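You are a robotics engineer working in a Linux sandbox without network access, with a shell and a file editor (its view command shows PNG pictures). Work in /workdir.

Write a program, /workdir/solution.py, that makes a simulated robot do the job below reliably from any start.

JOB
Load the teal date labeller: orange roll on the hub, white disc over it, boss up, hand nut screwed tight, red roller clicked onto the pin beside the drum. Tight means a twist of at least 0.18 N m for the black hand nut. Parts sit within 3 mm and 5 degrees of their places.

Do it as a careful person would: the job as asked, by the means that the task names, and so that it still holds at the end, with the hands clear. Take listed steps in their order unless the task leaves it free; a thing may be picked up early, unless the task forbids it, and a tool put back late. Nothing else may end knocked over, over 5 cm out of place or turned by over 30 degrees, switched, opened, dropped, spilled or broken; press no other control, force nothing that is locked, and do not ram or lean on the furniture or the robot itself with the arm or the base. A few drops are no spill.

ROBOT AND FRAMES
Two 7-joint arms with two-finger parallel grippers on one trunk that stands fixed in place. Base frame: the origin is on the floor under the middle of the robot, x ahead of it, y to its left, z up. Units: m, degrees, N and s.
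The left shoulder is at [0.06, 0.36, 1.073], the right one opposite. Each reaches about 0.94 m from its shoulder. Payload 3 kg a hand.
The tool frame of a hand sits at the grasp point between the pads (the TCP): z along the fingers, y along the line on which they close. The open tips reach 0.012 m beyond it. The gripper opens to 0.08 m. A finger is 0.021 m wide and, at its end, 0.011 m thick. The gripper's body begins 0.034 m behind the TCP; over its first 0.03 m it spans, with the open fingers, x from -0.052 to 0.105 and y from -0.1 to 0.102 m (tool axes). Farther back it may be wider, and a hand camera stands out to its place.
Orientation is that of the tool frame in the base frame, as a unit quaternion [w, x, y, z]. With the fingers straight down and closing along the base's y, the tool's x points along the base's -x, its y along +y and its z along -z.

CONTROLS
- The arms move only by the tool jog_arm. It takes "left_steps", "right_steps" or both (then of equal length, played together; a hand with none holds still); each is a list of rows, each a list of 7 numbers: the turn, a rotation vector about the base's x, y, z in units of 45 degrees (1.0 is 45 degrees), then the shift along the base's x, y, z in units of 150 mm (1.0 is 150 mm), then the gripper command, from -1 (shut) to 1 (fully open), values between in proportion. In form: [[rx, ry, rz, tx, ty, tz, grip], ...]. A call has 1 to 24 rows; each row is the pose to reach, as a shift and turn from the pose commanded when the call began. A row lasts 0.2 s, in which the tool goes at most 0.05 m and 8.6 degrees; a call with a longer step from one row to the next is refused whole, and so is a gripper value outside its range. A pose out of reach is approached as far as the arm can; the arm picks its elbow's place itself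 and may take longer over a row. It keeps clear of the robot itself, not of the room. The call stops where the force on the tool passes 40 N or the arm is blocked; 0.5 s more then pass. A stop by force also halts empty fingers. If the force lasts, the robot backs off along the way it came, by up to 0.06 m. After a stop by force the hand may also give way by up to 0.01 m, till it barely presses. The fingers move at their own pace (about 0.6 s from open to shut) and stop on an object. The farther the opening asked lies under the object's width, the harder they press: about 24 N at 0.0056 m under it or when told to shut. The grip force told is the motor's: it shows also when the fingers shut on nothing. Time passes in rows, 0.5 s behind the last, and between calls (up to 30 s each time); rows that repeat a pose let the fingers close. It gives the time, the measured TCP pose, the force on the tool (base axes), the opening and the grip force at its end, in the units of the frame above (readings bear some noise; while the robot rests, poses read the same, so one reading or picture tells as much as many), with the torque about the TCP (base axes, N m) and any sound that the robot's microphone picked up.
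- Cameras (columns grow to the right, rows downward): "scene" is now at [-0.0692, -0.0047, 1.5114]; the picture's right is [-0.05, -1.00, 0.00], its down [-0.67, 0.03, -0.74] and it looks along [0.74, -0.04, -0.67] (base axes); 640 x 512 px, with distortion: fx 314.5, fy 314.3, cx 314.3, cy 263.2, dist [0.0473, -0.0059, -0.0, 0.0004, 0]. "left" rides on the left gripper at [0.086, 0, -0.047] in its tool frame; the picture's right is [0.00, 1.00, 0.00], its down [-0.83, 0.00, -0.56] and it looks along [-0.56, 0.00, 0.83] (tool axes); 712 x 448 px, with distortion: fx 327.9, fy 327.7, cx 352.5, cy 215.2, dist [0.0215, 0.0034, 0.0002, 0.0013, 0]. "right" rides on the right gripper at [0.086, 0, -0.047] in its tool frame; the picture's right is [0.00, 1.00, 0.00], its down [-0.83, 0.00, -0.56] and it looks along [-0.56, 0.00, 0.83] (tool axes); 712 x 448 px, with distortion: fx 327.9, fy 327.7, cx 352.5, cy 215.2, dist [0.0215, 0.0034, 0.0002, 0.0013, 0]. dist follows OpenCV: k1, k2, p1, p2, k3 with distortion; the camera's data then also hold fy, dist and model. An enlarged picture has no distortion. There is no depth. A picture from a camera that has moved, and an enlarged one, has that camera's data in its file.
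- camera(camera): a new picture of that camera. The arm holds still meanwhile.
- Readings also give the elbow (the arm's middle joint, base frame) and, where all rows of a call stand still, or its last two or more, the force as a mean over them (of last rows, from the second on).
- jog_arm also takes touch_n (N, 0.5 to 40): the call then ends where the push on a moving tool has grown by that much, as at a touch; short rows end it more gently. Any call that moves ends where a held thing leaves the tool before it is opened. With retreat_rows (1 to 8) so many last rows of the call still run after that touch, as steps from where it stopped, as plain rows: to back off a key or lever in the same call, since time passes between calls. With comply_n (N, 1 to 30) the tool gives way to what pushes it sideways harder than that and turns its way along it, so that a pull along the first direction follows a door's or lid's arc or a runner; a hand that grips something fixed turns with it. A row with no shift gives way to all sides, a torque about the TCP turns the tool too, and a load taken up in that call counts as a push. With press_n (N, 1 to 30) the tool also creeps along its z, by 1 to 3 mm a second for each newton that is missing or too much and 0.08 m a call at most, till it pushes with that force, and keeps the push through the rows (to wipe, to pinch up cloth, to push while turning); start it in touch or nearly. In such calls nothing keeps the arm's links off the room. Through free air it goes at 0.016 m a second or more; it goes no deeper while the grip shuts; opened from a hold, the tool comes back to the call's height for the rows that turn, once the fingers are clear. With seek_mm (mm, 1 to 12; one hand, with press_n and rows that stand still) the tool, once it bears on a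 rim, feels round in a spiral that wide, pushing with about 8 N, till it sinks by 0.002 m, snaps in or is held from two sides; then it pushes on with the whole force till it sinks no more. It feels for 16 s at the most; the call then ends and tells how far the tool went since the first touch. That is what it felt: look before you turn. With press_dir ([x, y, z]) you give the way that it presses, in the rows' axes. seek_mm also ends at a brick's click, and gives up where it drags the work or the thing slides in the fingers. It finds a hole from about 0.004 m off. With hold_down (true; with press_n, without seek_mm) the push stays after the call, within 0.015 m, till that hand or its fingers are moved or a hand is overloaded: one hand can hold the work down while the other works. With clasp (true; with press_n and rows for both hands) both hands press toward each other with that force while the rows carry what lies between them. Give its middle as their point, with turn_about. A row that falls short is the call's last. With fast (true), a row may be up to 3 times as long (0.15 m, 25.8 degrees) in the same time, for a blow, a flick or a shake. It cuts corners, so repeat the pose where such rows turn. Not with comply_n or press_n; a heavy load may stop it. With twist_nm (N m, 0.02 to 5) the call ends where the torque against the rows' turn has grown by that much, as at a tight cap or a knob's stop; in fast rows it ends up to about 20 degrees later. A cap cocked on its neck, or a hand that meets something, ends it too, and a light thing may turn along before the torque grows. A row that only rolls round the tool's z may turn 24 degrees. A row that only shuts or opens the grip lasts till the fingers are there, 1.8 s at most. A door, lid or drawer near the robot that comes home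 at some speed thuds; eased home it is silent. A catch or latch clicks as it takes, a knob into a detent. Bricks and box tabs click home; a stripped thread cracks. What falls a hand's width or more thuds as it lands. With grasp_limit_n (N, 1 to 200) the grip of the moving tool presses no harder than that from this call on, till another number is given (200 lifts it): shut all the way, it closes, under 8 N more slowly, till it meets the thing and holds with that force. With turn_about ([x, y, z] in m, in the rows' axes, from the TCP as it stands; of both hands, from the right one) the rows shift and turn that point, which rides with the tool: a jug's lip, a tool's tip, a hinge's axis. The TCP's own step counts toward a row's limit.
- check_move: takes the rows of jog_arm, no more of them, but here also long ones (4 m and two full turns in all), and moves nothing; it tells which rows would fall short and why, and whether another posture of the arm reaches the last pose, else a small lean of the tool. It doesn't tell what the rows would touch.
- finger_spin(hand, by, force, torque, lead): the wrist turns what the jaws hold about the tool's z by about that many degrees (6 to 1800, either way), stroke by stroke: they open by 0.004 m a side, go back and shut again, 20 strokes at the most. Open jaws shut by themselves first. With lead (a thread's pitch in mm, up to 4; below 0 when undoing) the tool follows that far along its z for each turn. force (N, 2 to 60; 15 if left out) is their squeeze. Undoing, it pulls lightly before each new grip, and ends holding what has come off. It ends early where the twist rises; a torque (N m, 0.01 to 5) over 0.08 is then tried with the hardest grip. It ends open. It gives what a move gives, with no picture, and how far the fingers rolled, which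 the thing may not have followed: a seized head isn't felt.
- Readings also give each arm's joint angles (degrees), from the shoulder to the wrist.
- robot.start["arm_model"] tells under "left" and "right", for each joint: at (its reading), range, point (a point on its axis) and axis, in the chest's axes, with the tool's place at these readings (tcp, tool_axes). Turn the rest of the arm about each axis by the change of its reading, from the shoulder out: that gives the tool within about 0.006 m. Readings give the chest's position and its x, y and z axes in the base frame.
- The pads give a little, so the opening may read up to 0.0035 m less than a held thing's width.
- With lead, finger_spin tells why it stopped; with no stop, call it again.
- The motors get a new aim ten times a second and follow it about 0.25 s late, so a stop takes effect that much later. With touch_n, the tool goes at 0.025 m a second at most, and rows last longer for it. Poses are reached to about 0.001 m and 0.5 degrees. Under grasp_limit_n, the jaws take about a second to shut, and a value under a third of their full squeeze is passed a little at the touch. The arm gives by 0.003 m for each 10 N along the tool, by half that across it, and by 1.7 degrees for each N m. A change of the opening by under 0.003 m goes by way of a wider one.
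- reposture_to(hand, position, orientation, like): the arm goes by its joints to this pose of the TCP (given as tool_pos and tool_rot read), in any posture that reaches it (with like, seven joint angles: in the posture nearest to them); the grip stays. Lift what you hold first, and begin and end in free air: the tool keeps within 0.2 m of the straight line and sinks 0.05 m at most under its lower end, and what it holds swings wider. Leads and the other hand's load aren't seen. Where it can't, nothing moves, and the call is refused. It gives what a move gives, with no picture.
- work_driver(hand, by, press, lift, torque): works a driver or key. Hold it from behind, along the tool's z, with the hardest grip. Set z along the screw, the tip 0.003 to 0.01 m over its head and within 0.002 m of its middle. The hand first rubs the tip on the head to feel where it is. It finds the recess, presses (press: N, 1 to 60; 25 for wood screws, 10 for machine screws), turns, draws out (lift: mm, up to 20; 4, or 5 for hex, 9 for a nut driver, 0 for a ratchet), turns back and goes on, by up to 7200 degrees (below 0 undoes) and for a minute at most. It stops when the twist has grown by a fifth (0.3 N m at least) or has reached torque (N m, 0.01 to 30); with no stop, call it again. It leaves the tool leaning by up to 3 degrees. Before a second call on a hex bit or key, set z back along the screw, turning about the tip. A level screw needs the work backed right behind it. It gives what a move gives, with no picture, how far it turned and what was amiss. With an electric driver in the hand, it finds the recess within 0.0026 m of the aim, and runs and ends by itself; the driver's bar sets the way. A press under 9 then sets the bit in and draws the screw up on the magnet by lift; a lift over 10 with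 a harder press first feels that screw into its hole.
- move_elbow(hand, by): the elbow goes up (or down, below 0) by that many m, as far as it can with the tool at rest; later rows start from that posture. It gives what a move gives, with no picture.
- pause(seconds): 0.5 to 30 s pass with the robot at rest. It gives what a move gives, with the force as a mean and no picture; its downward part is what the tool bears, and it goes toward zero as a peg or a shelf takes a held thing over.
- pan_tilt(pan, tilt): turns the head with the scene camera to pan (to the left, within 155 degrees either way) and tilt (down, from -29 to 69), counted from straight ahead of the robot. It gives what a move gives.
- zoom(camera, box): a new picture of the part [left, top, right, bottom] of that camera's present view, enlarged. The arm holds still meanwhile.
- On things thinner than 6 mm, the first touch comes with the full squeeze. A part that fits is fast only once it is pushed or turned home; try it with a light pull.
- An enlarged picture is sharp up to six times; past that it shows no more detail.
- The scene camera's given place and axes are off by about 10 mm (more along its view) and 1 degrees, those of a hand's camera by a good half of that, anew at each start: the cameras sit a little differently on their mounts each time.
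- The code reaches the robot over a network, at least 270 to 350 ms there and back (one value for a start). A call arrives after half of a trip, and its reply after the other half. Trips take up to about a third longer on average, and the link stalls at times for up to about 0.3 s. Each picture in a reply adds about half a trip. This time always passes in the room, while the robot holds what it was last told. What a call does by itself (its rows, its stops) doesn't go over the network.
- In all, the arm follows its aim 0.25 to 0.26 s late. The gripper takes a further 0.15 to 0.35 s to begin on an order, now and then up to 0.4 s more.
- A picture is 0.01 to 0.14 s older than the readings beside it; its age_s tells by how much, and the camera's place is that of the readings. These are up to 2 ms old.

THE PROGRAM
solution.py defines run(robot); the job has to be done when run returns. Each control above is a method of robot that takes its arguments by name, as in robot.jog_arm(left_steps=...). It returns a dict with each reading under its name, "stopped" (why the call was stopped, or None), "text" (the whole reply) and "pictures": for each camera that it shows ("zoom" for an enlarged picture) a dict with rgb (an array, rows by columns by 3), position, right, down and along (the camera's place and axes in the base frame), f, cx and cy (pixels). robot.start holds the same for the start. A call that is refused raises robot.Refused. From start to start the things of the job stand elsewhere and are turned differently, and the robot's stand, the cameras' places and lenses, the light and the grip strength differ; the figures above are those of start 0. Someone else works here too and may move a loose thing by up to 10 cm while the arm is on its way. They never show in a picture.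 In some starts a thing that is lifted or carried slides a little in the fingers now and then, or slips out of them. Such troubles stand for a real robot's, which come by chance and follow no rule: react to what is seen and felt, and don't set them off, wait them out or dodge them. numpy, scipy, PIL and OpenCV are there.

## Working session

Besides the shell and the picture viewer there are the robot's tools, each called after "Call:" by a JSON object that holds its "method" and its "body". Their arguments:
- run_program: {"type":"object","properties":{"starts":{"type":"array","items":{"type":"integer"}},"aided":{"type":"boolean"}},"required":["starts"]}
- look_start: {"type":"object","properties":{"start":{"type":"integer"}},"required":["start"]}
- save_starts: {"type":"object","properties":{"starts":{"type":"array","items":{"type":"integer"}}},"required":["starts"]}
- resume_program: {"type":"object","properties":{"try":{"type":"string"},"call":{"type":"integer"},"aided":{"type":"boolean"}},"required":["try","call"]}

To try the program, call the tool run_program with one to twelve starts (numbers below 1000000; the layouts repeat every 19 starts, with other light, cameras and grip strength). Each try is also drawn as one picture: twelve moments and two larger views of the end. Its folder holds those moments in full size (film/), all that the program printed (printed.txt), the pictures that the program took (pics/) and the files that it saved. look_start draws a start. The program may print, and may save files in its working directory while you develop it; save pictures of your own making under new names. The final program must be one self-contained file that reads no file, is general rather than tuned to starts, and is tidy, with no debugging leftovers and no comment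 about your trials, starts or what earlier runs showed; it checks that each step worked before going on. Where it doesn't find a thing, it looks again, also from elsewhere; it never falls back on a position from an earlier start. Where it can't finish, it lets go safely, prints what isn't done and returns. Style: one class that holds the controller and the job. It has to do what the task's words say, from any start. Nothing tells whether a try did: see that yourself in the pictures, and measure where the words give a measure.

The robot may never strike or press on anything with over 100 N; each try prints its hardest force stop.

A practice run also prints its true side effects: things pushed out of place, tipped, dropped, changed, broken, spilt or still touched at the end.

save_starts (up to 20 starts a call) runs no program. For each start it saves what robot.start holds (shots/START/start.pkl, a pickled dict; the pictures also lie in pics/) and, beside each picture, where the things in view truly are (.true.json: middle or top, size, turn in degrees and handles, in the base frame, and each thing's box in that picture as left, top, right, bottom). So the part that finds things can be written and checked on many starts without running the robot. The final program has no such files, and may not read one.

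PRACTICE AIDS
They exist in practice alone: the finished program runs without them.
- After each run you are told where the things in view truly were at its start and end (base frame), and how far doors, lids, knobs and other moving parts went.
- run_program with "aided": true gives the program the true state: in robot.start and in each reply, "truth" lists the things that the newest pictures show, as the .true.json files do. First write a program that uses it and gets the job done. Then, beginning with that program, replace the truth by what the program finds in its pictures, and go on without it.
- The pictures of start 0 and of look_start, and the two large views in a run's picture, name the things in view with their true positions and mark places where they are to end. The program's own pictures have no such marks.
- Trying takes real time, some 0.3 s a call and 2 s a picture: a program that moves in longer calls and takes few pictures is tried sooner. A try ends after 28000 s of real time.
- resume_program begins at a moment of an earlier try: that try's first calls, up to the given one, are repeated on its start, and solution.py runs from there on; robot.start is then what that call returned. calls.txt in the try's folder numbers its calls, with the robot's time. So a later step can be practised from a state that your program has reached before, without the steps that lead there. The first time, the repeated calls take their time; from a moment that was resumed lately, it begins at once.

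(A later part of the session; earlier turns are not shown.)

```bash
cd /workdir && ls && wc -l src/*.py && cat dev.sh && cat src/debug.py
```

```text
__pycache__
dev.sh
pics
runs
shots
solution.py
src
start0
tmp
    90 src/debug.py
  1259 src/main.py
  1018 src/main_v1.py
  1174 src/main_v2.py
  1201 src/main_v3.py
  4742 total
#!/bin/sh
cat /workdir/src/main.py /workdir/src/debug.py > /workdir/solution.py; python3 -m py_compile /workdir/solution.py


# ---- development wrapper ----
import pickle as _pk, traceback as _tb, time as _tm
np.set_printoptions(precision=4, suppress=True, linewidth=220)
import builtins as _bi
_F=open('debug.txt','w')
def print(*a):
    _bi.print(*a,file=_F,flush=True)
    if str(a[0]).startswith(('Not done','The labeller is loaded','CRASH')): _bi.print(*a)
def _d(T): return 'None' if T is None else f'{(T[:3,3]*1000).round(1)} yaw {heading(T):.1f} slant {slant(T):.1f}'
_N={'labeller':'date labeller','roll':'orange label roll','disc':'white guide disc','nut':'black hand nut','roller':'red ink roller','crate':'picking crate'}
DROPS={'nut':['way','way','tip','flip'],'roller':['way','tip']}
class Dev(LabellerJob):
    def __init__(s,robot):
        super().__init__(robot); s.log=[]; s.truth={}; s.ncall=0; s.quiet=False
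        s.rng=np.random.default_rng(int(abs(robot.start['left_force'][0]*1000+robot.start['left_tool_pos'][0]*1e5))); s.drops={k:s.rng.choice(v) for k,v in DROPS.items()}
        for nm in ('jog_arm','zoom','pan_tilt','pause','check_move','camera','reposture_to'):
            def wrap(f,nm=nm):
                def g(**k):
                    r=f(**k); s.ncall+=1
                    for t in r.get('truth',[]) or []: s.truth[t['name']]=t
                    s.lastreply=r; s.t=r.get('time',getattr(s,'t',0)); return r
                return g
            if not hasattr(s,'_R'): s._R=Record(start=robot.start,Refused=robot.Refused)
            setattr(s._R,nm,wrap(getattr(robot,nm)))
        s.robot=s._R
    def tr(s,name):
        t=s.truth.get(_N.get(name,'picking crate')); return '' if not t else f"truth {t['centre']} yaw {t.get('yaw')} tilt {t.get('tilt')} {t.get('foot_top_z')}"
    def jog(s,hand,poses,**o):
        try: return super().jog(hand,poses,**o)
        finally:
            r=s.lastreply; T=s.tools[hand]; extra={k:v for k,v in s.lastreply.items() if k not in s.robot.start and 'mean' not in k and 'allow' not in k and k!='truth'}
            if 'right_force' not in r: print('   REFUSED',o)
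            elif not s.quiet or r['stopped'] or 'twist_nm' in o:
                print(f"   c{s.ncall} t{r['time']} {hand[0]} n{len(poses)} {o or ''} at {(T[:3,3]*1000).round(1)} yaw {heading(T):.0f} err {((T[:3,3]-poses[-1][:3,3])*1000).round(1)} {norm(turn(T,poses[-1])):.1f} F{r[hand+'_force']} T{r[hand+'_wrist_torque']} gap {r[hand+'_finger_gap']} {r[hand+'_grip_force']} {(r['stopped'] or '')[:70]} { {k:v for k,v in extra.items() if 'stopped' not in k} or ''}")
    def look(s,c):
        v=super().look(c)
        s.log.append(dict(cam=c,shot={k:s.lastreply['pictures']['zoom'][k] for k in ('rgb','f','cx','cy')},camera=v.camera.copy(),tool=v.tool,gap=s.gaps.get(c,0.08),poses={k:p.copy() for k,p in s.poses.items()},load=s.load and dict(vars(s.load)),fitted=list(s.fitted),bare=np.packbits(s.bare),table=s.table,truth=dict(s.truth),call=s.ncall,mounts=dict(s.corrections),who=[f.name for f in _tb.extract_stack() if f.name not in ('look','look_past_load')][-1]))
        print(f'  LOOK {len(s.log)-1} c{s.ncall} {c} {s.log[-1]["who"]}'); return v
    def fit(s,views,name,pose,play,*a,**k):
        r=super().fit(views,name,pose,play,*a,**k); who=_tb.extract_stack(limit=4)
        if not (who[-2].name=='measure_load' and r[1]>0.8 and norm(r[0][:3,3]-pose[:3,3])<0.0004) and 'find_part' not in [w.name for w in who] and 'find_upset' not in [w.name for w in who] and 'sight_labeller' not in [w.name for w in who]:
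            print(f'  fit {name} [{who[-2].name}] {_d(r[0])} share {r[1]:.2f} moved {((r[0][:3,3]-pose[:3,3])*1000).round(1)} {s.tr(name)}')
        return r
    def find_part(s,v,name):
        r=super().find_part(v,name); print('  find',name,_d(r),s.tr(name)); return r
    def measure_load(s,v):
        g=s.load.grip.copy(); super().measure_load(v); n=s.load.grip
        if norm(n[:3,3]-g[:3,3])>0.0008 or norm(turn(g,n))>2: print('  LOAD',s.load.name,'change',((n[:3,3]-g[:3,3])*1000).round(1),turn(g,n).round(1),'now',(n[:3,3]*1000).round(1))
    def calibrate(s,v,table_play):
        super().calibrate(v,table_play); print('  table',round(s.table,4))
    def feel_table_height(s,h):
        super().feel_table_height(h); print('  felt table',round(s.table,4))
    def plan(s,name):
        t=_tm.time(); r=super().plan(name); print('  PLAN',name,r.hand,'lean %.0f'%s.upright_lean(inv(r.tool)),'yaw %.0f'%heading(r.tool),'direct' if r.direct else 'VIA TABLE','cost %.1f'%r.cost,'%.1fs'%(_tm.time()-t)); return r
    def bare_spot(s):
        t=_tm.time(); r=super().bare_spot(); print('  SPOT',_d(r),'lean %.0f'%s.upright_lean(inv(r)),'needed %.0f'%s.upright_lean(s.load.grip),'%.1fs'%(_tm.time()-t)); return r
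    def find_upset(s,vs,name):
        t=_tm.time(); r=super().find_upset(vs,name); print('  UPSET',name,_d(r),'mid',r is not None and (apply(r,[0,0,PARTS[name].height/2])*1000).round(1),s.tr(name),'%.1fs'%(_tm.time()-t)); return r
    def insert(s):
        name,hand=s.load.name,s.load.hand
        if name in s.drops:
            mode=s.drops.pop(name); here=s.tools[hand]; rng=s.rng
            goal=raised(s.stance_at_seat(name,hand,s.load.grip).tool,s.entry(name)+HOVER)
            if mode=='way':
                goal=goal.copy(); d=here[:2,3]-goal[:2,3]; goal[:2,3]+=d/norm(d)*min(rng.uniform(0,0.09),norm(d))
            else:
                p=s.poses['labeller'][:3,3]+[rng.uniform(-0.02,0.02),rng.uniform(0.17,0.2),0.08]
                goal=frame(*p)@s.leaning(rng.uniform(-60,60),0); goal=s.drawn_in(hand,goal)
                if mode=='tip': goal=goal@frame(ry=-55)
                if mode=='flip': goal=raised(goal,0.06)@frame(ry=-88)
            s.travel(hand,goal); print('DROP',name,mode,_d(s.tools[hand]))
            s.let_go(); del s.poses[name]; raise RuntimeError('dropped on purpose')
        super().insert()
    def sweep(s,*a):
        r=super().sweep(*a); print('  SWEEP',r[0],'lean %.0f'%s.upright_lean(r[1]),r[2:]); return r
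    def stroke(s,*a,**k):
        s.quiet=True
        try:
            r=super().stroke(*a,**k)
            if r: print('  TWISTS',r)
            return r
        finally: s.quiet=False
def run(robot):
    j=Dev(robot); t=_tm.time()
    try: j.run()
    except Exception: print('CRASH',_tb.format_exc())
    finally:
        _pk.dump(j.log,open('log.pkl','wb')); print('real',round(_tm.time()-t),'cpu',round(_tm.process_time()),'calls',j.ncall,'sim',j.t)
```

```bash
cd /workdir && sed -n 1,420p src/main.py
```

```text
"""Load the date labeller: label roll, guide disc, hand nut, ink roller.

Things are measured by fitting their outlines to the hand cameras' pictures.
Poses are 4 x 4 matrices in the base frame; lengths are in m, angles in degrees.
"""
import itertools
from types import SimpleNamespace as Record

import cv2
import numpy as np
from numpy.linalg import inv, norm
from scipy.spatial import ConvexHull
from scipy.spatial.transform import Rotation


def posed(origin, rotation):
    pose = np.eye(4)
    pose[:3, :3], pose[:3, 3] = rotation.as_matrix(), origin
    return pose


def frame(x=0.0, y=0.0, z=0.0, rx=0.0, ry=0.0, rz=0.0):
    """The pose with that origin and that rotation vector."""
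    return posed((x, y, z), Rotation.from_rotvec([rx, ry, rz], degrees=True))


def apply(pose, points):
    return np.asarray(points) @ pose[:3, :3].T + pose[:3, 3]


def turn(start, end):
    """The rotation vector that takes one pose's axes to the other's."""
    return Rotation.from_matrix(end[:3, :3] @ start[:3, :3].T).as_rotvec(degrees=True)


def slant(pose, upright=np.eye(4)):
    """The angle between the z axes of two poses."""
    return np.degrees(np.arccos(np.clip(pose[:3, 2] @ upright[:3, 2], -1, 1)))


def heading(tool):
    """The turn of a hand about the vertical; 0 where its fingers close along the base's y."""
    return np.degrees(np.arctan2(-tool[0, 1], tool[1, 1]))


def pointing(pose):
    """The direction toward which a pose's z axis tilts."""
    return np.degrees(np.arctan2(pose[1, 2], pose[0, 2]))


def raised(pose, lift):
    return frame(z=lift) @ pose


def swung(pose, angle):
    """The pose turned about the vertical through its origin."""
    return frame(*pose[:3, 3], rz=angle) @ frame(*-pose[:3, 3]) @ pose


def grid(*axes):
    return np.stack(np.meshgrid(*axes), -1).reshape(-1, len(axes)).astype(float)


def skin(low, high, step=0.006):
    """Points all over the faces of a box."""
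    points = grid(*(np.linspace(a, b, int(np.ceil((b - a) / step)) + 1) for a, b in zip(low, high)))
    return points[(np.isclose(points, low) | np.isclose(points, high)).any(1)]


def lathe(profile, x=0.0, y=0.0, sides=48):
    """Points on a turned body, from its (radius, height) pairs in mm."""
    angle = np.arange(sides) * 2 * np.pi / sides
    return np.vstack([np.c_[x + r * np.cos(angle), y + r * np.sin(angle), np.full(sides, z)]
                      for r, z in profile]) / 1000


def peg(radius, foot, top, edge):
    """The profile of a cylinder whose top edge is rounded."""
    return [(radius, foot)] + [(radius - edge + edge * np.cos(a), top - edge + edge * np.sin(a))
                               for a in np.linspace(0, np.pi / 2, 4)]


def solid(points, contrast=None):
    """A convex piece. Its outline is measured where it has a colour contrast."""
    planes = np.unique(ConvexHull(points).equations.round(6), axis=0)
    return Record(points=points, contrast=contrast, planes=planes, facing=0)


def ring(radius, height, facing, contrast):
    """A circular edge on a face that looks up (1) or down (-1)."""
    return Record(points=lathe([(radius, height)]), contrast=contrast, planes=None, facing=facing)


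# Weights on red, green and blue that rise from a thing's surroundings to the thing.
TEAL = np.array([-1.0, 0.7, 0.3])
ORANGE = np.array([1.0, 0.0, -1.0])
RED = np.array([1.0, -0.5, -0.5])
BLUE = np.array([-0.5, -0.5, 1.0])
DARK = np.full(3, -1 / 3)
POST = 0.2 * DARK - TEAL
ANY = np.zeros(3)  # white on white: any change of colour counts

PLATE_PROFILE = [(0, 2.05), (3, 3.3)] + peg(4.2, 6.25, 23.85, 4.2)
MODELS = {
    'labeller': [
        solid(np.vstack([lathe(PLATE_PROFILE, x, y, 16) for x, y in grid([-90.5, 90.5], [-50.55, 50.55])]), TEAL),
        solid(lathe(peg(12.4, 24, 46, 2.8), -45, 0), POST),
        solid(lathe([(4.03, 46), (4.03, 71.5), (3.08, 74)], -45, 0, 24), POST),
        solid(lathe(peg(14.15, 24, 45.2, 2), 60, 4), POST),
        solid(lathe(peg(4, 24, 48.4, 3.1), 20, -36, 24), POST),
        solid(lathe(peg(3, 24, 44.4, 3), 36, 22, 24), POST),
        solid(grid([63, 93], [-39.5, -36.5], [24, 49]) / 1000)],
    'crate': [solid(grid([-0.2, 0.2], [-0.15, 0.15], [0, 0.17]))],
    'crate walls': [solid(grid([-0.189, 0.189], [-0.15, 0.15], [0, 0.17]), BLUE)],
    'roll': [solid(lathe([(28, 0), (28, 2)])), solid(lathe([(28, 2), (28, 22)]), ORANGE),
             ring(14.2, 22, 1, DARK), ring(14.2, 0, -1, DARK)],
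    'disc': [solid(lathe([(31, 0), (31, 4)]), ANY), solid(lathe([(13, 4), (13, 16)])),
             ring(31, 4, 1, ANY), ring(13, 16, 1, ANY), ring(4.3, 16, 1, DARK),
             ring(31, 0, -1, ANY), ring(4.3, 0, -1, DARK)],
    'nut': [solid(lathe([(16, 5.2), (16, 17)], sides=8), DARK), solid(lathe([(8, 0), (8, 5.2)]), DARK),
            ring(4.25, 17, 1, DARK), ring(4.25, 0, -1, DARK)],
    'roller': [solid(lathe([(9, 0), (9, 22)]), RED + 0.15 * DARK), solid(lathe([(9.4, 22), (9.4, 25.6)]), RED),
               solid(lathe(peg(6.9, 25.6, 40, 2)), RED), ring(9.4, 22, 1, RED)],
}
POINTS = {name: np.vstack([piece.points for piece in pieces]) for name, pieces in MODELS.items()}
BOUNDS = {name: (points.min(0), points.max(0)) for name, points in POINTS.items()}
# width: where the fingers hold it; grasp: height of the grasp point over its foot; topples: tilt at which it falls over;
# seat: where its foot ends in the labeller's frame; tip: height of the post it goes over;
# spot: colour, radius and height of the patch by which it stands out.
PARTS = {
    'roll': Record(width=0.056, height=0.022, grasp=0.020, topples=55, seat=(-0.045, 0, 0.024), tip=0.074,
                   spot=(ORANGE, 0.025, 0.015)),
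    'disc': Record(width=0.026, height=0.016, grasp=0.018, topples=60, seat=(-0.045, 0, 0.046), tip=0.074,
                   spot=(DARK, 0.004, 0.016)),
    'nut': Record(width=0.032, height=0.017, grasp=0.015, topples=55, seat=(-0.045, 0, 0.062), tip=0.074,
                  spot=(DARK, 0.016, 0.010)),
    'roller': Record(width=0.014, height=0.040, grasp=0.039, topples=18, seat=(0.036, 0.022, 0.024), tip=0.0444,
                     spot=(RED, 0.010, 0.025)),
}
PLATE = 0.024  # height of the labeller's plate
THREAD_RUN = 0.008  # how far the nut is screwed down from where it first rests on the stud
THREAD_PITCH = 0.00125
TIGHT = 0.18  # N m

SHOULDERS = {'left': np.array([0.06, 0.36, 1.073]), 'right': np.array([0.06, -0.36, 1.073])}
DOWN = frame(ry=180)
PARKED = {'left': frame(0.40, 0.40, 1.2) @ DOWN, 'right': frame(0.40, -0.37, 1.2) @ DOWN}
TIPS = 0.012  # how far the fingers reach beyond the grasp point
FINGER = skin((-0.0105, 0, -0.034), (0.0105, 0.011, TIPS), 0.005)
FINGER[:, 1] *= np.interp(FINGER[:, 2], (-0.034, TIPS), (2.5, 1))  # it thickens toward its root
HAND_BODY = np.vstack([
    skin((-0.02, -0.101, -0.05), (0.02, 0.101, -0.034)),
    skin((-0.027, -0.102, -0.062), (0.027, 0.102, -0.05), 0.01),
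    skin((-0.033, -0.103, -0.15), (0.033, 0.103, -0.062), 0.012),
    skin((-0.052, -0.018, -0.09), (-0.024, 0.018, -0.042), 0.008),
    skin((0.024, -0.007, -0.10), (0.09, 0.007, -0.062), 0.008),  # the camera's stalk
    apply(frame(0.086, 0, -0.047, ry=-34), skin((-0.013, -0.013, -0.024), (0.013, 0.013, 0.001))),  # the camera
    lathe([(47 if z > -165 else 55, z) for z in range(-260, -99, 16)], sides=24)])  # the wrist
SLACK = 0.021  # by how much the fingers stand wider than a part that they come down on
TWISTS = {'left': np.arange(-140, 101, 5), 'right': np.arange(-100, 141, 5)}  # headings off the arm's direction
LEANS = (0, 7, -7, 14, 21, 28, -21, -35, -48)  # outward; any more, and the hand meets the table
LEAST_SPARE = 0.003  # reach kept in hand: a fully stretched elbow may tip over to the wrong side
STRAIGHT_ELBOW = 27  # the elbow's reading at full stretch
BENCH = 0.85  # the usual height of a work bench: a first guess, measured in the survey
OVERVIEW = 0.22  # height over the table at which a hand clears everything
LOW_THINGS = 0.02  # height of what else may lie on the table
CARRY = 0.03  # height over the table at which parts are carried
LOOK = 0.05  # how far over its goal a hand stops to look
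HOVER = 0.014  # how far over the tip of its post a part is brought at first
SURE = 0.6  # share of an outline that must lie on edges for the thing to count as seen
TRIES = 10
CELL = 0.002
GROUND = np.dstack(np.meshgrid(np.arange(0.2, 1.1, CELL), np.arange(-0.6, 0.6, CELL), [0.0]))  # the map's cells


class LabellerJob:
    """Controls the robot and does the job."""

    def __init__(self, robot):
        self.robot = robot
        self.tools, self.gaps, self.joints = {}, {}, {}  # each arm's tool pose, finger opening and joint angles
        self.note(robot.start)
        self.opening = {hand: 0.08 for hand in SHOULDERS}  # as last ordered
        self.mounts = {hand: [] for hand in SHOULDERS}  # each picture's given camera pose, in the tool's frame
        self.corrections = {hand: np.eye(4) for hand in SHOULDERS}  # the true camera in the given one's frame
        self.table = BENCH
        self.poses = {}  # the things whose places are known, but for the one that is held
        self.fitted = []  # the parts that are on the labeller
        self.load = None  # the held part: its name, the hand, its width there and its pose in the tool's frame
        self.upset = {}  # the parts that may lie any way up, and where each left the fingers
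        self.tried = []  # the poses in which a hand has gone for a part, or that it has failed to reach
        self.bare = np.zeros(GROUND.shape[:2], np.uint8)  # the cells in which the table has been seen bare

    # ------------------------------------------------------------------ the job

    def run(self):
        steps = [('survey the table', self.survey),
                 ('put the roll on the hub', lambda: self.mount('roll')),
                 ('put the disc over the roll', lambda: self.mount('disc')),
                 ('put the nut on the stud', lambda: self.mount('nut')),
                 ('screw the nut tight', self.tighten),
                 ('click the roller onto its pin', lambda: self.mount('roller'))]
        while steps and self.attempt(*steps[0]):
            steps.pop(0)
        self.attempt('clear the hands', self.withdraw)
        print('Not done: ' + '; '.join(title for title, _ in steps) if steps else 'The labeller is loaded.')

    def attempt(self, title, step):
        """Try a step until it has worked; tell whether it has."""
        for _ in range(TRIES):
            try:
                step()
                print(f'Done: {title}.')
                return True
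            except (RuntimeError, ValueError, self.robot.Refused) as trouble:
                print(f'Trying to {title}: {trouble}.')
        return False

    def survey(self):
        """Measure the labeller, the table's height, both hand cameras' mounts and the crate."""
        self.poses.clear()
        self.withdraw()
        scene = self.find_from_head()
        guess = self.footprint(scene, TEAL, PLATE)
        hands = sorted(SHOULDERS, key=lambda hand: norm(guess[:3, 3] - SHOULDERS[hand]))
        views = self.view_labeller(hands[0], guess)
        self.calibrate(views, table_play=0.02)
        self.map_crate(scene, guess, views)
        self.feel_table_height(hands[0])
        self.calibrate(views, table_play=0)
        self.calibrate(self.view_labeller(hands[1], self.poses['labeller']), table_play=0)

    def mount(self, name):
        """Bring a part to its post and see that it sits there.

        A part that cannot be taken there in one go is first set down in a handier way.
        """
        for _ in range(6):
            if self.load:
                self.set_down()
            self.search(name)
            if name == 'roller' or not self.seated(name, self.poses[name]):
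                plan = self.plan(name)
                self.pick(name, plan)
                if not plan.direct:
                    continue
                self.insert()
            self.fitted.append(name)
            return
        raise RuntimeError(f'the {name} cannot be got hold of in the right way')

    def withdraw(self):
        """Put down what is held and take both hands away."""
        if self.load:
            self.set_down()
        for hand in SHOULDERS:
            self.park(hand)

    # ------------------------------------------------------------------ handling parts

    def seat(self, name, loose=False):
        """Where a part belongs; loose: where it first comes to rest, which for the nut is on top of the thread."""
        return self.poses['labeller'] @ frame(*PARTS[name].seat) @ frame(z=THREAD_RUN * (loose and name == 'nut'))

    def entry(self, name):
        """How far over its resting place a part's foot is level with the tip of its post."""
        return self.table + PARTS[name].tip - self.seat(name, loose=True)[2, 3]

    def seated(self, name, pose, within=0.003):
        """Whether a part at this pose is down on its post."""
        offset = pose[:3, 3] - self.seat(name, loose=True)[:3, 3]
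        return norm(offset[:2]) < within and offset[2] < 0.0022 and slant(pose) < 6

    def pick(self, name, plan):
        """Take a part as planned, and lift it."""
        hand, goal, expected = plan.hand, plan.tool, self.poses[name]
        self.tried.append(goal)
        self.travel(hand, raised(goal, LOOK), gap=plan.width + SLACK)
        for arrived in (False, True):
            pose = self.track(self.look(hand), name, self.poses[name], 0.012 - 0.006 * arrived)
            if pose is None:
                self.rise(hand)
                raise RuntimeError(f'the {name} is no longer where it was')
            self.poses[name] = pose
            goal = frame(*pose[:3, 3] - expected[:3, 3]) @ plan.tool
            if not arrived:
                self.settle(hand, raised(goal, 0.018), within=0.0015)
                touched = not self.move(hand, goal, touch_n=4)
        if touched and self.tools[hand][2, 3] > goal[2, 3] + 0.004:
            self.rise(hand)
            raise RuntimeError(f'the hand met something beside the {name}')
        if touched:
            goal[2, 3] = self.tools[hand][2, 3] + 0.0005
        self.settle(hand, goal)
        if abs(self.set_gap(hand, 0) - plan.width) > 0.005:
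            self.release(hand)
            raise RuntimeError(f'the fingers missed the {name}')
        grip = self.squared(inv(self.tools[hand]) @ self.poses.pop(name))
        self.load = Record(name=name, hand=hand, width=plan.width, grip=grip)
        lift = CARRY + apply(pose, POINTS[name])[:, 2].min() - self.table
        self.move(hand, raised(goal, 0.003))
        if not self.move(hand, raised(goal, lift), step=0.012, touch_n=10):
            self.let_go()
            raise RuntimeError(f'the {name} does not come up')

    def insert(self):
        """Carry the held part over its post, push it on, and let go once it is down."""
        name, hand = self.load.name, self.load.hand
        part = PARTS[name]
        for _ in range(4):
            clicked = self.push_on(name, hand, self.hover(name, hand))
            self.look_past_load()
            pose = self.tools[hand] @ self.load.grip
            if self.seated(name, pose, 0.008) and (name != 'roller' or clicked or self.holds_fast(hand)):
                break
            print(f'The {name} has not gone home; lifting it again.')
            if not self.move(hand, raised(self.tools[hand], self.table + part.tip + 0.012 - pose[2, 3]), touch_n=8):
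                break
        else:
            raise RuntimeError(f'the {name} does not go onto its post')
        self.let_go()
        view = self.look(hand)
        self.follow_labeller(view)
        pose = self.track(view, name, pose, 0.003)
        if pose is None or not self.seated(name, pose):
            raise RuntimeError(f'the {name} has not stayed in its place')
        self.poses[name] = pose

    def push_on(self, name, hand, goal):
        """Lower the held part and press it home, feeling for the hole if it stays on the post's tip.

        Tells whether it clicked.
        """
        heard = self.jog(hand, self.between(self.tools[hand], goal, 0.003), touch_n=4)['text']
        rows = 6 + int(np.clip((self.tools[hand][2, 3] - goal[2, 3]) / 0.002, 0, 18))
        heard += self.jog(hand, [self.tools[hand]] * rows, press_n=10, press_dir=[0, 0, -1], comply_n=2)['text']
        if self.tools[hand][2, 3] - goal[2, 3] > self.entry(name) - 0.0015:
            heard += self.jog(hand, [self.tools[hand]] * 2, press_n=10, press_dir=[0, 0, -1], seek_mm=3)['text']
        return 'snap' in heard

    def hover(self, name, hand):
        """Come down to just over the post, measuring it and the held part; gives the hand's pose at the seat."""
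        for _ in range(4):
            stance = self.stance_at_seat(name, hand, self.load.grip)
            if stance is None:
                break
            goal = stance.tool
            self.travel(hand, raised(goal, self.entry(name) + HOVER))
            self.settle(hand, raised(goal, self.entry(name) + HOVER), within=0.003)
            for nearer in (0.007, 0.002, None):
                planned = goal
                if not self.look_past_load():
                    self.search('labeller', hand)
                    break
                goal = self.aim(self.seat(name, loose=True), self.load.grip, heading(goal))
                if norm(goal[:3, 3] - planned[:3, 3]) > 0.004 or slant(goal, planned) > 4:
                    break
                if nearer is None:
                    return goal
                self.move(hand, raised(goal, self.entry(name) + nearer), touch_n=4)
        raise RuntimeError(f'the {name} cannot be lined up with its post')

    def holds_fast(self, hand):
        """Whether the held part resists a light pull."""
        home = self.tools[hand]
        held = not self.move(hand, raised(home, 0.004), step=0.0005, touch_n=1.5)
        self.move(hand, home, touch_n=6)
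        return held

    def set_down(self):
        """Put the held part on a bare piece of the table, as near to upright as the hand can."""
        hand, goal = self.load.hand, self.bare_spot()
        self.travel(hand, raised(goal, CARRY))
        if self.move(hand, raised(goal, -0.02), step=0.005, touch_n=3):
            self.bare[norm(GROUND[..., :2] - goal[:2, 3], axis=-1) < 0.05] = 0
            self.rise(hand)
            raise RuntimeError('there is no table under the hand')
        self.let_go()

    def let_go(self):
        """Open the fingers on the held part and lift the hand off it."""
        load, self.load = self.load, None
        self.poses[load.name] = self.tools[load.hand] @ load.grip
        self.upset[load.name] = self.poses[load.name][:3, 3]
        self.release(load.hand)

    def release(self, hand):
        self.set_gap(hand, min(self.gaps[hand] + 0.012, 0.08))
        self.rise(hand)

    def tighten(self):
        """Screw the nut down stroke by stroke until the twist is there, and see that it is down on the disc."""
        gap = PARTS['nut'].width + 0.012
        hand, grip, first, last = self.sweep(gap)
        self.travel(hand, raised(self.aim(self.seat('nut'), grip, first), LOOK), gap=gap)
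        if not self.follow_labeller(self.look(hand)):
            self.search('labeller')
            raise RuntimeError('the labeller is no longer where it was')
        start = raised(self.aim(self.seat('nut'), grip, first), 0.001)
        self.settle(hand, raised(start, 0.026))
        if not self.move(hand, start, touch_n=5):
            self.rise(hand)
            raise RuntimeError('the fingers met something beside the nut')
        twists = []
        for _ in range(int((THREAD_RUN / THREAD_PITCH + 2) * 360 / (first - last))):
            twists += self.stroke(hand, start, last, gap)
            if self.is_tight(twists):
                break
        self.rise(hand)
        view = self.look(hand)
        self.follow_labeller(view)
        pose = self.track(view, 'nut', self.seat('nut'), 0.003, height_play=0.004)
        if pose is None or pose[2, 3] > self.seat('nut')[2, 3] + 0.002:
            raise RuntimeError('the nut is not down on the disc')
        self.poses['nut'] = pose
        if not self.is_tight(twists):
            raise RuntimeError('the fingers slip before the twist is reached')

    def stroke(self, hand, start, last, gap):
        """Turn the nut clockwise up to the last heading: briskly while it runs free, then in small steps.
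```

```bash
cd /workdir && sed -n 420,850p src/main.py
```

```text
        """Turn the nut clockwise up to the last heading: briskly while it runs free, then in small steps.

        Gives the twist felt after each of those steps.
        """
        self.move(hand, start, spin=22)
        self.settle(hand, start)
        if abs(self.set_gap(hand, 0) - PARTS['nut'].width) > 0.004:
            self.release(hand)
            raise RuntimeError('the nut is not between the fingers')
        here, twists = self.tools[hand], []
        angle = heading(here) - last
        if not self.move(hand, raised(swung(here, -angle), -THREAD_PITCH * angle / 360), spin=12, twist_nm=0.1):
            for _ in range(int((heading(self.tools[hand]) - last) / 4)):
                twists.append(self.jog(hand, [swung(self.tools[hand], -4)])[hand + '_wrist_torque'][2])
                if self.is_tight(twists):
                    break
        self.set_gap(hand, gap)
        return twists

    @staticmethod
    def is_tight(twists):
        """Whether the latest twists exceed the one asked for, by a margin that covers their noise."""
        return any(sum(twists[-count:]) / count > TIGHT + margin for count, margin in ((3, 0.07), (12, 0.025)))

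    def feel_table_height(self, hand):
        """Touch the tip of the stud with a fingertip: the pictures leave the height a little open."""
        tip = PARTS['nut'].tip
        for _ in range(3):
            stud = self.poses['labeller'] @ frame(*PARTS['nut'].seat[:2], tip)
            stance = self.stance(hand, self.aims(hand, stud, frame(y=0.0055, z=TIPS) @ DOWN), 0, 0.02, margin=-0.002)
            if stance is None:
                return
            self.travel(hand, raised(stance.tool, 0.02), gap=0)
            self.settle(hand, raised(stance.tool, 0.008))
            touched = not self.move(hand, raised(stance.tool, -0.006), step=0.001, touch_n=2)
            height = self.tools[hand][2, 3] - TIPS - tip
            self.rise(hand)
            self.set_gap(hand, 0.08)
            if touched and self.follow_labeller(self.look(hand)):
                self.table = height
                return
            self.search('labeller', hand)

    # ------------------------------------------------------------------ planning

    def plain_grip(self, name, lean=0):
        """An upright part's pose in the frame of a hand that holds it with that lean."""
        return inv(frame(z=PARTS[name].grasp - TIPS + self.dip(lean)) @ self.leaning(0, lean))

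    @staticmethod
    def laid(name, place, yaw, tilt):
        """The pose of a part that rests on a place, tilted toward that direction."""
        pose = frame(rz=yaw) @ frame(ry=tilt)
        points = apply(pose, POINTS[name])
        low, high = points.min(0), points.max(0)
        return frame(*np.subtract(place, [*(low + high)[:2] / 2, low[2]])) @ pose

    @staticmethod
    def squared(grip):
        """How a part lies in the hand once the closing fingers have centred it and set it square to them."""
        if abs(grip[1, 2]) > 0.7:  # held by its ends
            return grip
        grip = frame(0, 0, 0, *np.cross([0, 1, 0], grip[:3, 2]) * np.degrees(grip[1, 2])) @ grip
        return frame(y=-grip[1, 3]) @ grip

    @staticmethod
    def upright_lean(grip):
        """The lean of the hand at which a part in this grip is most nearly upright."""
        return np.degrees(np.arctan2(-grip[0, 2], -grip[2, 2])) if abs(grip[1, 2]) < 0.7 else 0.0

    def resting_tilt(self, name, grip, lean):
        """The tilt at which a part comes to rest when a hand with that lean sets it down."""
        tilt = slant(self.leaning(0, lean) @ grip)
        return 0 if tilt < PARTS[name].topples else 90 if tilt < 108 else 180

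    @staticmethod
    def leaning(yaw, lean):
        """The axes of a hand with that heading whose fingers lean outward by that angle."""
        return frame(rz=yaw) @ DOWN @ frame(ry=-lean)

    @staticmethod
    def dip(lean):
        """How far under the grasp point the lowest corner of a leaning finger is."""
        return TIPS * np.cos(np.radians(lean)) + 0.0105 * abs(np.sin(np.radians(lean)))

    @staticmethod
    def aim(place, grip, yaw):
        """The pose of a hand with that heading that has its part upright at the place."""
        return frame(*place[:3, 3], rz=yaw - heading(inv(grip))) @ inv(grip)

    @staticmethod
    def bearing(hand, point):
        """The direction from the hand's shoulder to a point."""
        x, y = (point - SHOULDERS[hand])[:2]
        return np.degrees(np.arctan2(y, x))

    @staticmethod
    def nearest_hand(point):
        return min(SHOULDERS, key=lambda hand: norm(point - SHOULDERS[hand]))

    def headings(self, hand, point):
        """The headings that a hand can take at a point."""
        yaws = self.bearing(hand, point) + TWISTS[hand]
        return yaws[abs(yaws) < 170]

    def aims(self, hand, place, grip):
        """A hand's poses, at all its headings, in which its part is upright at the place."""
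        return [self.aim(place, grip, yaw) for yaw in self.headings(hand, place[:3, 3])]

    def grasps(self, name, pose, hand, lean, shift=0.0, by_ends=False):
        """A hand's poses in which it can close on a loose part with that lean, shifted inward by that much."""
        part, tools = PARTS[name], []
        lowest = max(apply(pose, POINTS[name])[:, 2].min(), self.table) + 0.0015 + self.dip(lean)
        for yaw in self.headings(hand, pose[:3, 3]):
            tool = self.leaning(yaw, lean)
            angle, lengthwise = slant(tool @ DOWN, pose), abs(tool[:3, 1] @ pose[:3, 2])
            if lengthwise > 0.995 if by_ends else lengthwise < 0.1 and angle < max(slant(pose), abs(lean)) + 10:
                height = part.height / 2 if by_ends else part.grasp - TIPS + self.dip(angle)
                tool[:3, 3] = apply(pose, [0, 0, height]) - shift * frame(rz=yaw)[:3, 0]
                tools.append(raised(tool, max(lowest - tool[2, 3], 0)))
        return tools

    @staticmethod
    def spare_reach(hand, tool):
        """By how much the arm could still stretch at this pose."""
        wrist = apply(tool, [0, 0, -0.207]) - SHOULDERS[hand]
        along = wrist @ tool[:3, 2]
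        return 0.719 - np.hypot(along, norm(wrist - along * tool[:3, 2]) - 0.088)

    def drawn_in(self, hand, tool, extra=0.0):
        """The pose moved toward the shoulder until it is in easy reach, and by extra more."""
        outward = frame(rz=self.bearing(hand, tool[:3, 3]))[:3, 0]
        for back in np.arange(0, 0.5, 0.005):
            if self.spare_reach(hand, frame(*-back * outward) @ tool) > 0.008:
                break
        return frame(*-(back + extra) * outward) @ tool

    def distance(self, points, ignore=()):
        """How near these points come to any known thing, up to 0.04 m."""
        least = 0.04
        for name in self.poses.keys() - ignore:
            near, (low, high) = apply(inv(self.poses[name]), points), BOUNDS[name]
            for axis in (2, 0, 1):
                near = near[(near[:, axis] > low[axis] - least) & (near[:, axis] < high[axis] + least)]
            for piece in MODELS[name] if len(near) else []:
                if piece.planes is not None:
                    least = min(least, (piece.planes[:, :3] @ near.T + piece.planes[:, 3:]).max(0).min())
        return least

    def clearance(self, tool, gap, ignore=(), load=None):
        """How near a hand at this pose comes to things and, with its body, to the table.

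        The fingers are guided by sight and touch, so their room counts double.
        """
        body, finger = apply(tool, HAND_BODY), FINGER + [0, gap / 2, 0]
        unknown = 1 - self.sample(self.bare, (body[None, :, :2] - GROUND[0, 0, :2]) / CELL)[0]
        return min(self.distance(body, ignore), (body[:, 2] - LOW_THINGS * unknown).min() - self.table,
                   2 * self.distance(apply(tool, np.vstack([finger, finger * [1, -1, 1]])), ignore),
                   self.distance(apply(tool @ load.grip, POINTS[load.name]), ignore) if load else np.inf)

    def stance(self, hand, tools, gap, lift, ignore=(), margin=0.002):
        """The best of these poses for a hand that comes down from lift above: that pose and its cost, or None."""
        options = []
        for tool in tools:
            spare = min(self.spare_reach(hand, raised(tool, z)) for z in (0, lift))
            if spare > LEAST_SPARE:
                twist = heading(tool) - self.bearing(hand, tool[:3, 3])
                failures = sum(norm(tool[:2, 3] - old[:2, 3]) < 0.008 and norm(turn(old, tool)) < 15
                               for old in self.tried)
                options.append(Record(tool=tool, cost=abs(twist) / 150 + max(0.03 - spare, 0) / 0.03 + 2 * failures))
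        best = None
        for option in sorted(options, key=lambda option: option.cost):
            if best and best.cost < option.cost:
                break
            room = self.clearance(option.tool, gap, ignore)
            if room > margin:
                room = min(room, *(self.clearance(raised(option.tool, z), gap, ignore) for z in (lift / 2, lift)))
                option.cost += (max(0.014 - room, 0) / 0.007) ** 2
                if room > margin and (best is None or option.cost < best.cost):
                    best = option
        return best

    def stance_at_seat(self, name, hand, grip):
        """The best stance in which a hand can put a part on that it holds in this grip, or None."""
        if slant(self.leaning(0, np.clip(self.upright_lean(grip), -18, 26)) @ grip) > 5:
            return None
        tools = self.aims(hand, self.seat(name, loose=True), grip)
        return self.stance(hand, tools, PARTS[name].width + 0.012, self.entry(name) + HOVER, [name])

    def plan(self, name):
        """The hand that takes a part, its pose and opening for that, and whether it can put the part on directly."""
        part, pose, best = PARTS[name], self.poses[name], Record(cost=np.inf)
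        if name == 'disc' and slant(pose) > 70:
            raise RuntimeError('the disc lies with its boss down')
        ways = [*itertools.product((0, 0.005, -0.005), LEANS, [False]), *itertools.product([0], (0, 21, -21), [True])]
        for (shift, lean, by_ends), hand in itertools.product(ways, SHOULDERS):
            cost, width = abs(shift) / 0.005 + abs(lean) / 14 + 2 * by_ends, part.height if by_ends else part.width
            tools = self.grasps(name, pose, hand, lean, shift, by_ends) if cost < best.cost else []
            take = self.stance(hand, tools, width + SLACK, LOOK, [name])
            if take and cost + take.cost < best.cost:
                grip = self.squared(inv(take.tool) @ pose)
                put, needed = self.stance_at_seat(name, hand, grip), self.upright_lean(grip)
                tilt_left = self.resting_tilt(name, grip, np.clip(needed, min(LEANS), max(LEANS)))
                cost += take.cost + (put.cost + (needed / 18) ** 2 if put else 5 + tilt_left / 12)
                if cost < best.cost:
                    best = Record(hand=hand, tool=take.tool, width=width, direct=bool(put), cost=cost)
        if best.cost == np.inf:
            raise RuntimeError(f'no hand can get at the {name}')
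        return best

    def sweep(self, gap):
        """The hand and the grip for the nut, and the headings between which they can turn there freely."""
        seat = self.seat('nut')
        for lean in (0, 10, 20):
            grip, options = self.plain_grip('nut', lean), []
            for hand in SHOULDERS:
                tools = self.aims(hand, seat, grip)[::2]
                spare = [self.spare_reach(hand, raised(tool, 0.03)) for tool in tools]
                room = [min(self.clearance(raised(tool, z), gap, self.fitted) for z in (0, LOOK)) for tool in tools]
                for last, first in itertools.combinations(range(len(tools)), 2):
                    least_spare, least_room = min(spare[last:first + 1]), min(room[last:first + 1])
                    if 3 <= first - last <= 15 and least_spare > LEAST_SPARE and least_room > 0.006:
                        yaws = heading(tools[first]), heading(tools[last])
                        merit = (first - last + min(least_spare, 0.06) / 0.01 + min(least_room, 0.014) / 0.002
                                 - abs(np.mean(yaws) - self.bearing(hand, seat[:3, 3])) / 50)
                        options.append((merit, hand, yaws))
            if options:
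                _, hand, (first, last) = max(options)
                return hand, grip, first, last
        raise RuntimeError('no hand has room to turn the nut')

    def bare_spot(self):
        """The pose in which the hand sets its part down, if possible where it is easy to take again."""
        name, hand, grip = self.load.name, self.load.hand, self.load.grip
        room = cv2.distanceTransform(self.bare, cv2.DIST_L2, 3) * CELL
        places = GROUND[::12, ::12][room[::12, ::12] > 0.035] + [0, 0, self.table]
        places = [place for place in places[np.argsort(norm(places - self.tools[hand][:3, 3], axis=1))]
                  if self.distance(place + lathe([(r, 10) for r in range(4, 41, 6)])) > 0.003]
        utmost = np.clip(self.upright_lean(grip), min(LEANS), max(LEANS))
        for (lean, choosy), place in itertools.product(((utmost, True), (0, True), (utmost, False), (0, False)), places):
            points = apply(self.leaning(0, lean) @ grip, POINTS[name])
            foot = frame(*points.mean(0)[:2], min(points[:, 2].min(), -self.dip(lean)))
            tools = self.aims(hand, frame(*place), inv(self.leaning(0, lean)) @ foot)
            tilt = self.resting_tilt(name, grip, lean)
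            for choice in [tools[k:k + 3] for k in range(0, len(tools), 3)] if choosy and tilt else [tools]:
                stance = self.stance(hand, choice, self.load.width + SLACK, LOOK, margin=0.005)
                if stance and (not choosy or self.is_handy(name, self.laid(name, place, pointing(stance.tool @ grip), tilt))):
                    return stance.tool
        raise RuntimeError(f'there is no free place for the {name}')

    def is_handy(self, name, pose):
        """Whether a part at this pose is easy to take for its post or, if it lies over, for righting it."""
        upright = slant(pose) < 45
        hands = [self.nearest_hand(self.seat(name)[:3, 3])] if upright else SHOULDERS
        takes = (self.stance(hand, self.grasps(name, pose, hand, lean), PARTS[name].width + SLACK, LOOK, [name], 0.005)
                 for hand in hands for lean in ([0] if upright else (max(LEANS), min(LEANS))))
        return any(take and take.cost < (1 if upright else 2) for take in takes)

    # ------------------------------------------------------------------ moving

    def note(self, reply):
        for hand in SHOULDERS:
            self.tools[hand] = posed(reply[hand + '_tool_pos'], Rotation.from_quat(np.roll(reply[hand + '_tool_rot'], -1)))
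            self.gaps[hand], self.joints[hand] = reply[hand + '_finger_gap'], reply[hand + '_joint angles']

    @staticmethod
    def between(start, end, step, spin=7.5):
        """Poses along the straight way, with the wrist turning through headings it can take."""
        swing = heading(end) - heading(start)
        tilt = turn(frame(rz=swing) @ start, end)
        spin = spin if norm(tilt) + slant(start, DOWN) < 3 else 7.5
        count = int(np.ceil(max(norm(end[:3, 3] - start[:3, 3]) / step, (abs(swing) + norm(tilt)) / spin, 1)))
        poses = []
        for share in np.arange(1, count + 1) / count:
            pose = frame(rz=swing * (share - 1)) @ frame(0, 0, 0, *tilt * share) @ frame(rz=swing) @ start
            pose[:3, 3] = start[:3, 3] + share * (end[:3, 3] - start[:3, 3])
            poses.append(pose)
        return poses

    def jog(self, hand, poses, **options):
        """One call of jog_arm through these poses. Raises if the held part is lost on the way."""
        here = self.tools[hand]
        rows = [[*turn(here, pose) / 45, *(pose[:3, 3] - here[:3, 3]) / 0.15, self.opening[hand] / 0.04 - 1]
                for pose in poses]
        reply = self.robot.jog_arm(**{hand + '_steps': np.array(rows).tolist()}, **options)
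        self.note(reply)
        if self.load and self.load.hand == hand and self.gaps[hand] < self.load.width - 0.006:
            name = self.load.name
            self.let_go()
            del self.poses[name]
            raise RuntimeError(f'the {name} slipped out of the fingers')
        return reply

    def move(self, hand, goal, step=0.04, spin=7.5, **options):
        """Go straight to a pose; False if the hand was stopped on the way."""
        for _ in range(8):
            poses = self.between(self.tools[hand], goal, step, spin)
            if self.jog(hand, poses[:22], **options)['stopped']:
                return False
            if len(poses) <= 22:
                break
        return True

    def settle(self, hand, goal, within=0.001):
        """Go to a pose nearby and work off the play of the joints."""
        for _ in range(5):
            here = self.tools[hand]
            if norm(here[:3, 3] - goal[:3, 3]) < within and norm(turn(here, goal)) < 0.8:
                return
            if not self.move(hand, goal, step=0.012):
                raise RuntimeError('the hand was stopped')
        if norm(self.tools[hand][:3, 3] - goal[:3, 3]) > 0.003 or norm(turn(self.tools[hand], goal)) > 3:
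            self.tried.append(goal)
            raise RuntimeError('the hand does not get to its place')

    def set_gap(self, hand, gap):
        """Open or shut the fingers; gives the opening that they reach."""
        self.opening[hand] = gap
        return self.jog(hand, [self.tools[hand]] * 2)[hand + '_finger_gap']

    def rise(self, hand):
        self.move(hand, raised(self.tools[hand], LOOK), step=0.015)

    def park(self, hand):
        if norm(self.tools[hand][:3, 3] - PARKED[hand][:3, 3]) > 0.02:
            self.follow_route(hand, PARKED[hand])

    def travel(self, hand, goal, gap=None):
        """Bring one hand to a pose in free air, the other one being out of the way."""
        for other in SHOULDERS:
            if other != hand:
                self.park(other)
        if gap is not None and gap != self.opening[hand]:
            self.set_gap(hand, gap)
        if self.load and self.load.hand == hand:
            self.carry_low(hand, goal)
        self.follow_route(hand, goal)

    def carry_low(self, hand, goal):
        """Take the load toward a pose without lifting it, for as long as the way is free."""
        start = self.tools[hand]
        way = list(itertools.takewhile(
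            lambda pose: self.spare_reach(hand, pose) > 0.008 and self.clearance(pose, self.gaps[hand], load=self.load) > 0.025,
            self.between(start, frame(*goal[:2, 3] - start[:2, 3]) @ start, 0.01)))
        if len(way) > 1 and not self.move(hand, way[-1], step=0.02):
            raise RuntimeError('the hand was stopped on its way')

    def follow_route(self, hand, goal):
        """Take the lowest way to a pose on which the hand and its load keep clear of everything."""
        if self.joints[hand][3] < STRAIGHT_ELBOW:
            self.bend_elbow(hand)
        start, gap = self.tools[hand], self.gaps[hand]
        load = self.load if self.load and self.load.hand == hand else None
        wanted = min(0.015 if load else 0.03, *(self.clearance(end, gap, load=load) - 0.001 for end in (start, goal)))
        least_spare = min(2 * LEAST_SPARE, *(self.spare_reach(hand, end) - 0.001 for end in (start, goal)))
        best_room, best = -np.inf, []
        for height, back in itertools.product((0.0, 0.125, 0.15, OVERVIEW), (0.0, 0.04, 0.08)):
            level = max(self.table + height, min(max(start[2, 3], goal[2, 3]), self.table + OVERVIEW))
            route = [self.drawn_in(hand, raised(end, max(level - end[2, 3], 0)), back) for end in (start, goal)]
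            way = [pose for a, b in zip([start] + route, route + [goal]) for pose in self.between(a, b, 0.015)]
            if best_room < wanted and min(self.spare_reach(hand, pose) for pose in way) > least_spare:
                room = min(self.clearance(pose, gap, load=load) for pose in way)
                if room > best_room:
                    best_room, best = room, route + [goal]
        if best_room < min(wanted, 0.003):
            raise RuntimeError('there is no clear way for the hand')
        for pose in best:
            if len(self.between(self.tools[hand], pose, 0.004, 1.5)) > 1:
                if not self.move(hand, pose, step=0.02 if load else 0.04):
                    raise RuntimeError('the hand was stopped on its way')

    def bend_elbow(self, hand):
        """Bring an elbow that has tipped past straight back to the side on which it can bend."""
        self.rise(hand)
        goal = self.drawn_in(hand, raised(self.tools[hand], LOOK), 0.03)
        self.note(self.robot.reposture_to(
            hand=hand, position=goal[:3, 3].tolist(), like=[*self.joints[hand][:3], 60, *self.joints[hand][4:]],
            orientation=np.roll(Rotation.from_matrix(goal[:3, :3]).as_quat(), 1).tolist()))

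    # ------------------------------------------------------------------ looking

    def look(self, camera):
        """A new picture of a camera's whole view, free of distortion.

        A hand's pose is taken from its camera's, which is steadier than the arm's readings.
        """
        rows, columns = self.robot.start['pictures'][camera]['rgb'].shape[:2]
        shot = self.robot.zoom(camera=camera, box=[0, 0, columns, rows])['pictures']['zoom']
        given = posed(shot['position'], Rotation.from_matrix(np.c_[shot['right'], shot['down'], shot['along']]))
        if camera == 'scene':
            return self.as_view(shot, given)
        self.mounts[camera].append(inv(self.tools[camera]) @ given)
        mount = np.mean(self.mounts[camera], axis=0)
        self.tools[camera] = given @ inv(posed(mount[:3, 3], Rotation.from_matrix(mount[:3, :3])))
        return self.as_view(shot, given @ self.corrections[camera], camera, self.gaps[camera], self.tools[camera])

    def look_from_above(self, hand, point, twist=0, lean=0, back=0.12, aside=0.0):
        """A view of a point on the table from a height at which the hand clears everything."""
        tool = (frame(*point[:2], self.table + OVERVIEW, rz=self.bearing(hand, point) + twist)
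                @ frame(-back, -aside) @ self.leaning(0, lean))
        self.travel(hand, self.drawn_in(hand, tool), gap=None if self.load else 0.08)
        return self.look(hand)

    def find_from_head(self):
        """A view of the head camera that shows the labeller."""
        pan, tilt = self.robot.start['head pan, tilt']
        for turn_by in (0, -25, 25, -50, 50):
            if turn_by:
                self.robot.pan_tilt(pan=pan + turn_by, tilt=tilt)
            view = self.look('scene')
            if self.footprint(view, TEAL, PLATE) is not None:
                return view
        raise RuntimeError('the labeller is not to be seen')

    def view_labeller(self, hand, guess):
        """Views of the labeller from all sides, each with the pose that it suggests."""
        views = []
        for twist, lean, back, aside in ((0, 0, 0.10, 0), (-70, 0, 0.02, 0.06), (0, 22, 0.19, 0.06),
                                         (70, 0, 0.02, -0.06), (0, -18, 0.03, -0.06)):
            view = self.look_from_above(hand, guess[:3, 3], twist, lean, back, aside)
            view.labeller = self.sight_labeller(view, (0.01, 0.01, 0.015, 1, 1, 5))
            if view.labeller is not None:
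                guess = view.labeller
                views.append(view)
        if len(views) < 3:
            raise RuntimeError(f'the {hand} camera does not see the labeller well')
        return views

    def calibrate(self, views, table_play):
        """Find the labeller's pose and the camera's mount that explain all these views."""
        x, y = np.mean([view.labeller[:2, 3] for view in views], axis=0)
```

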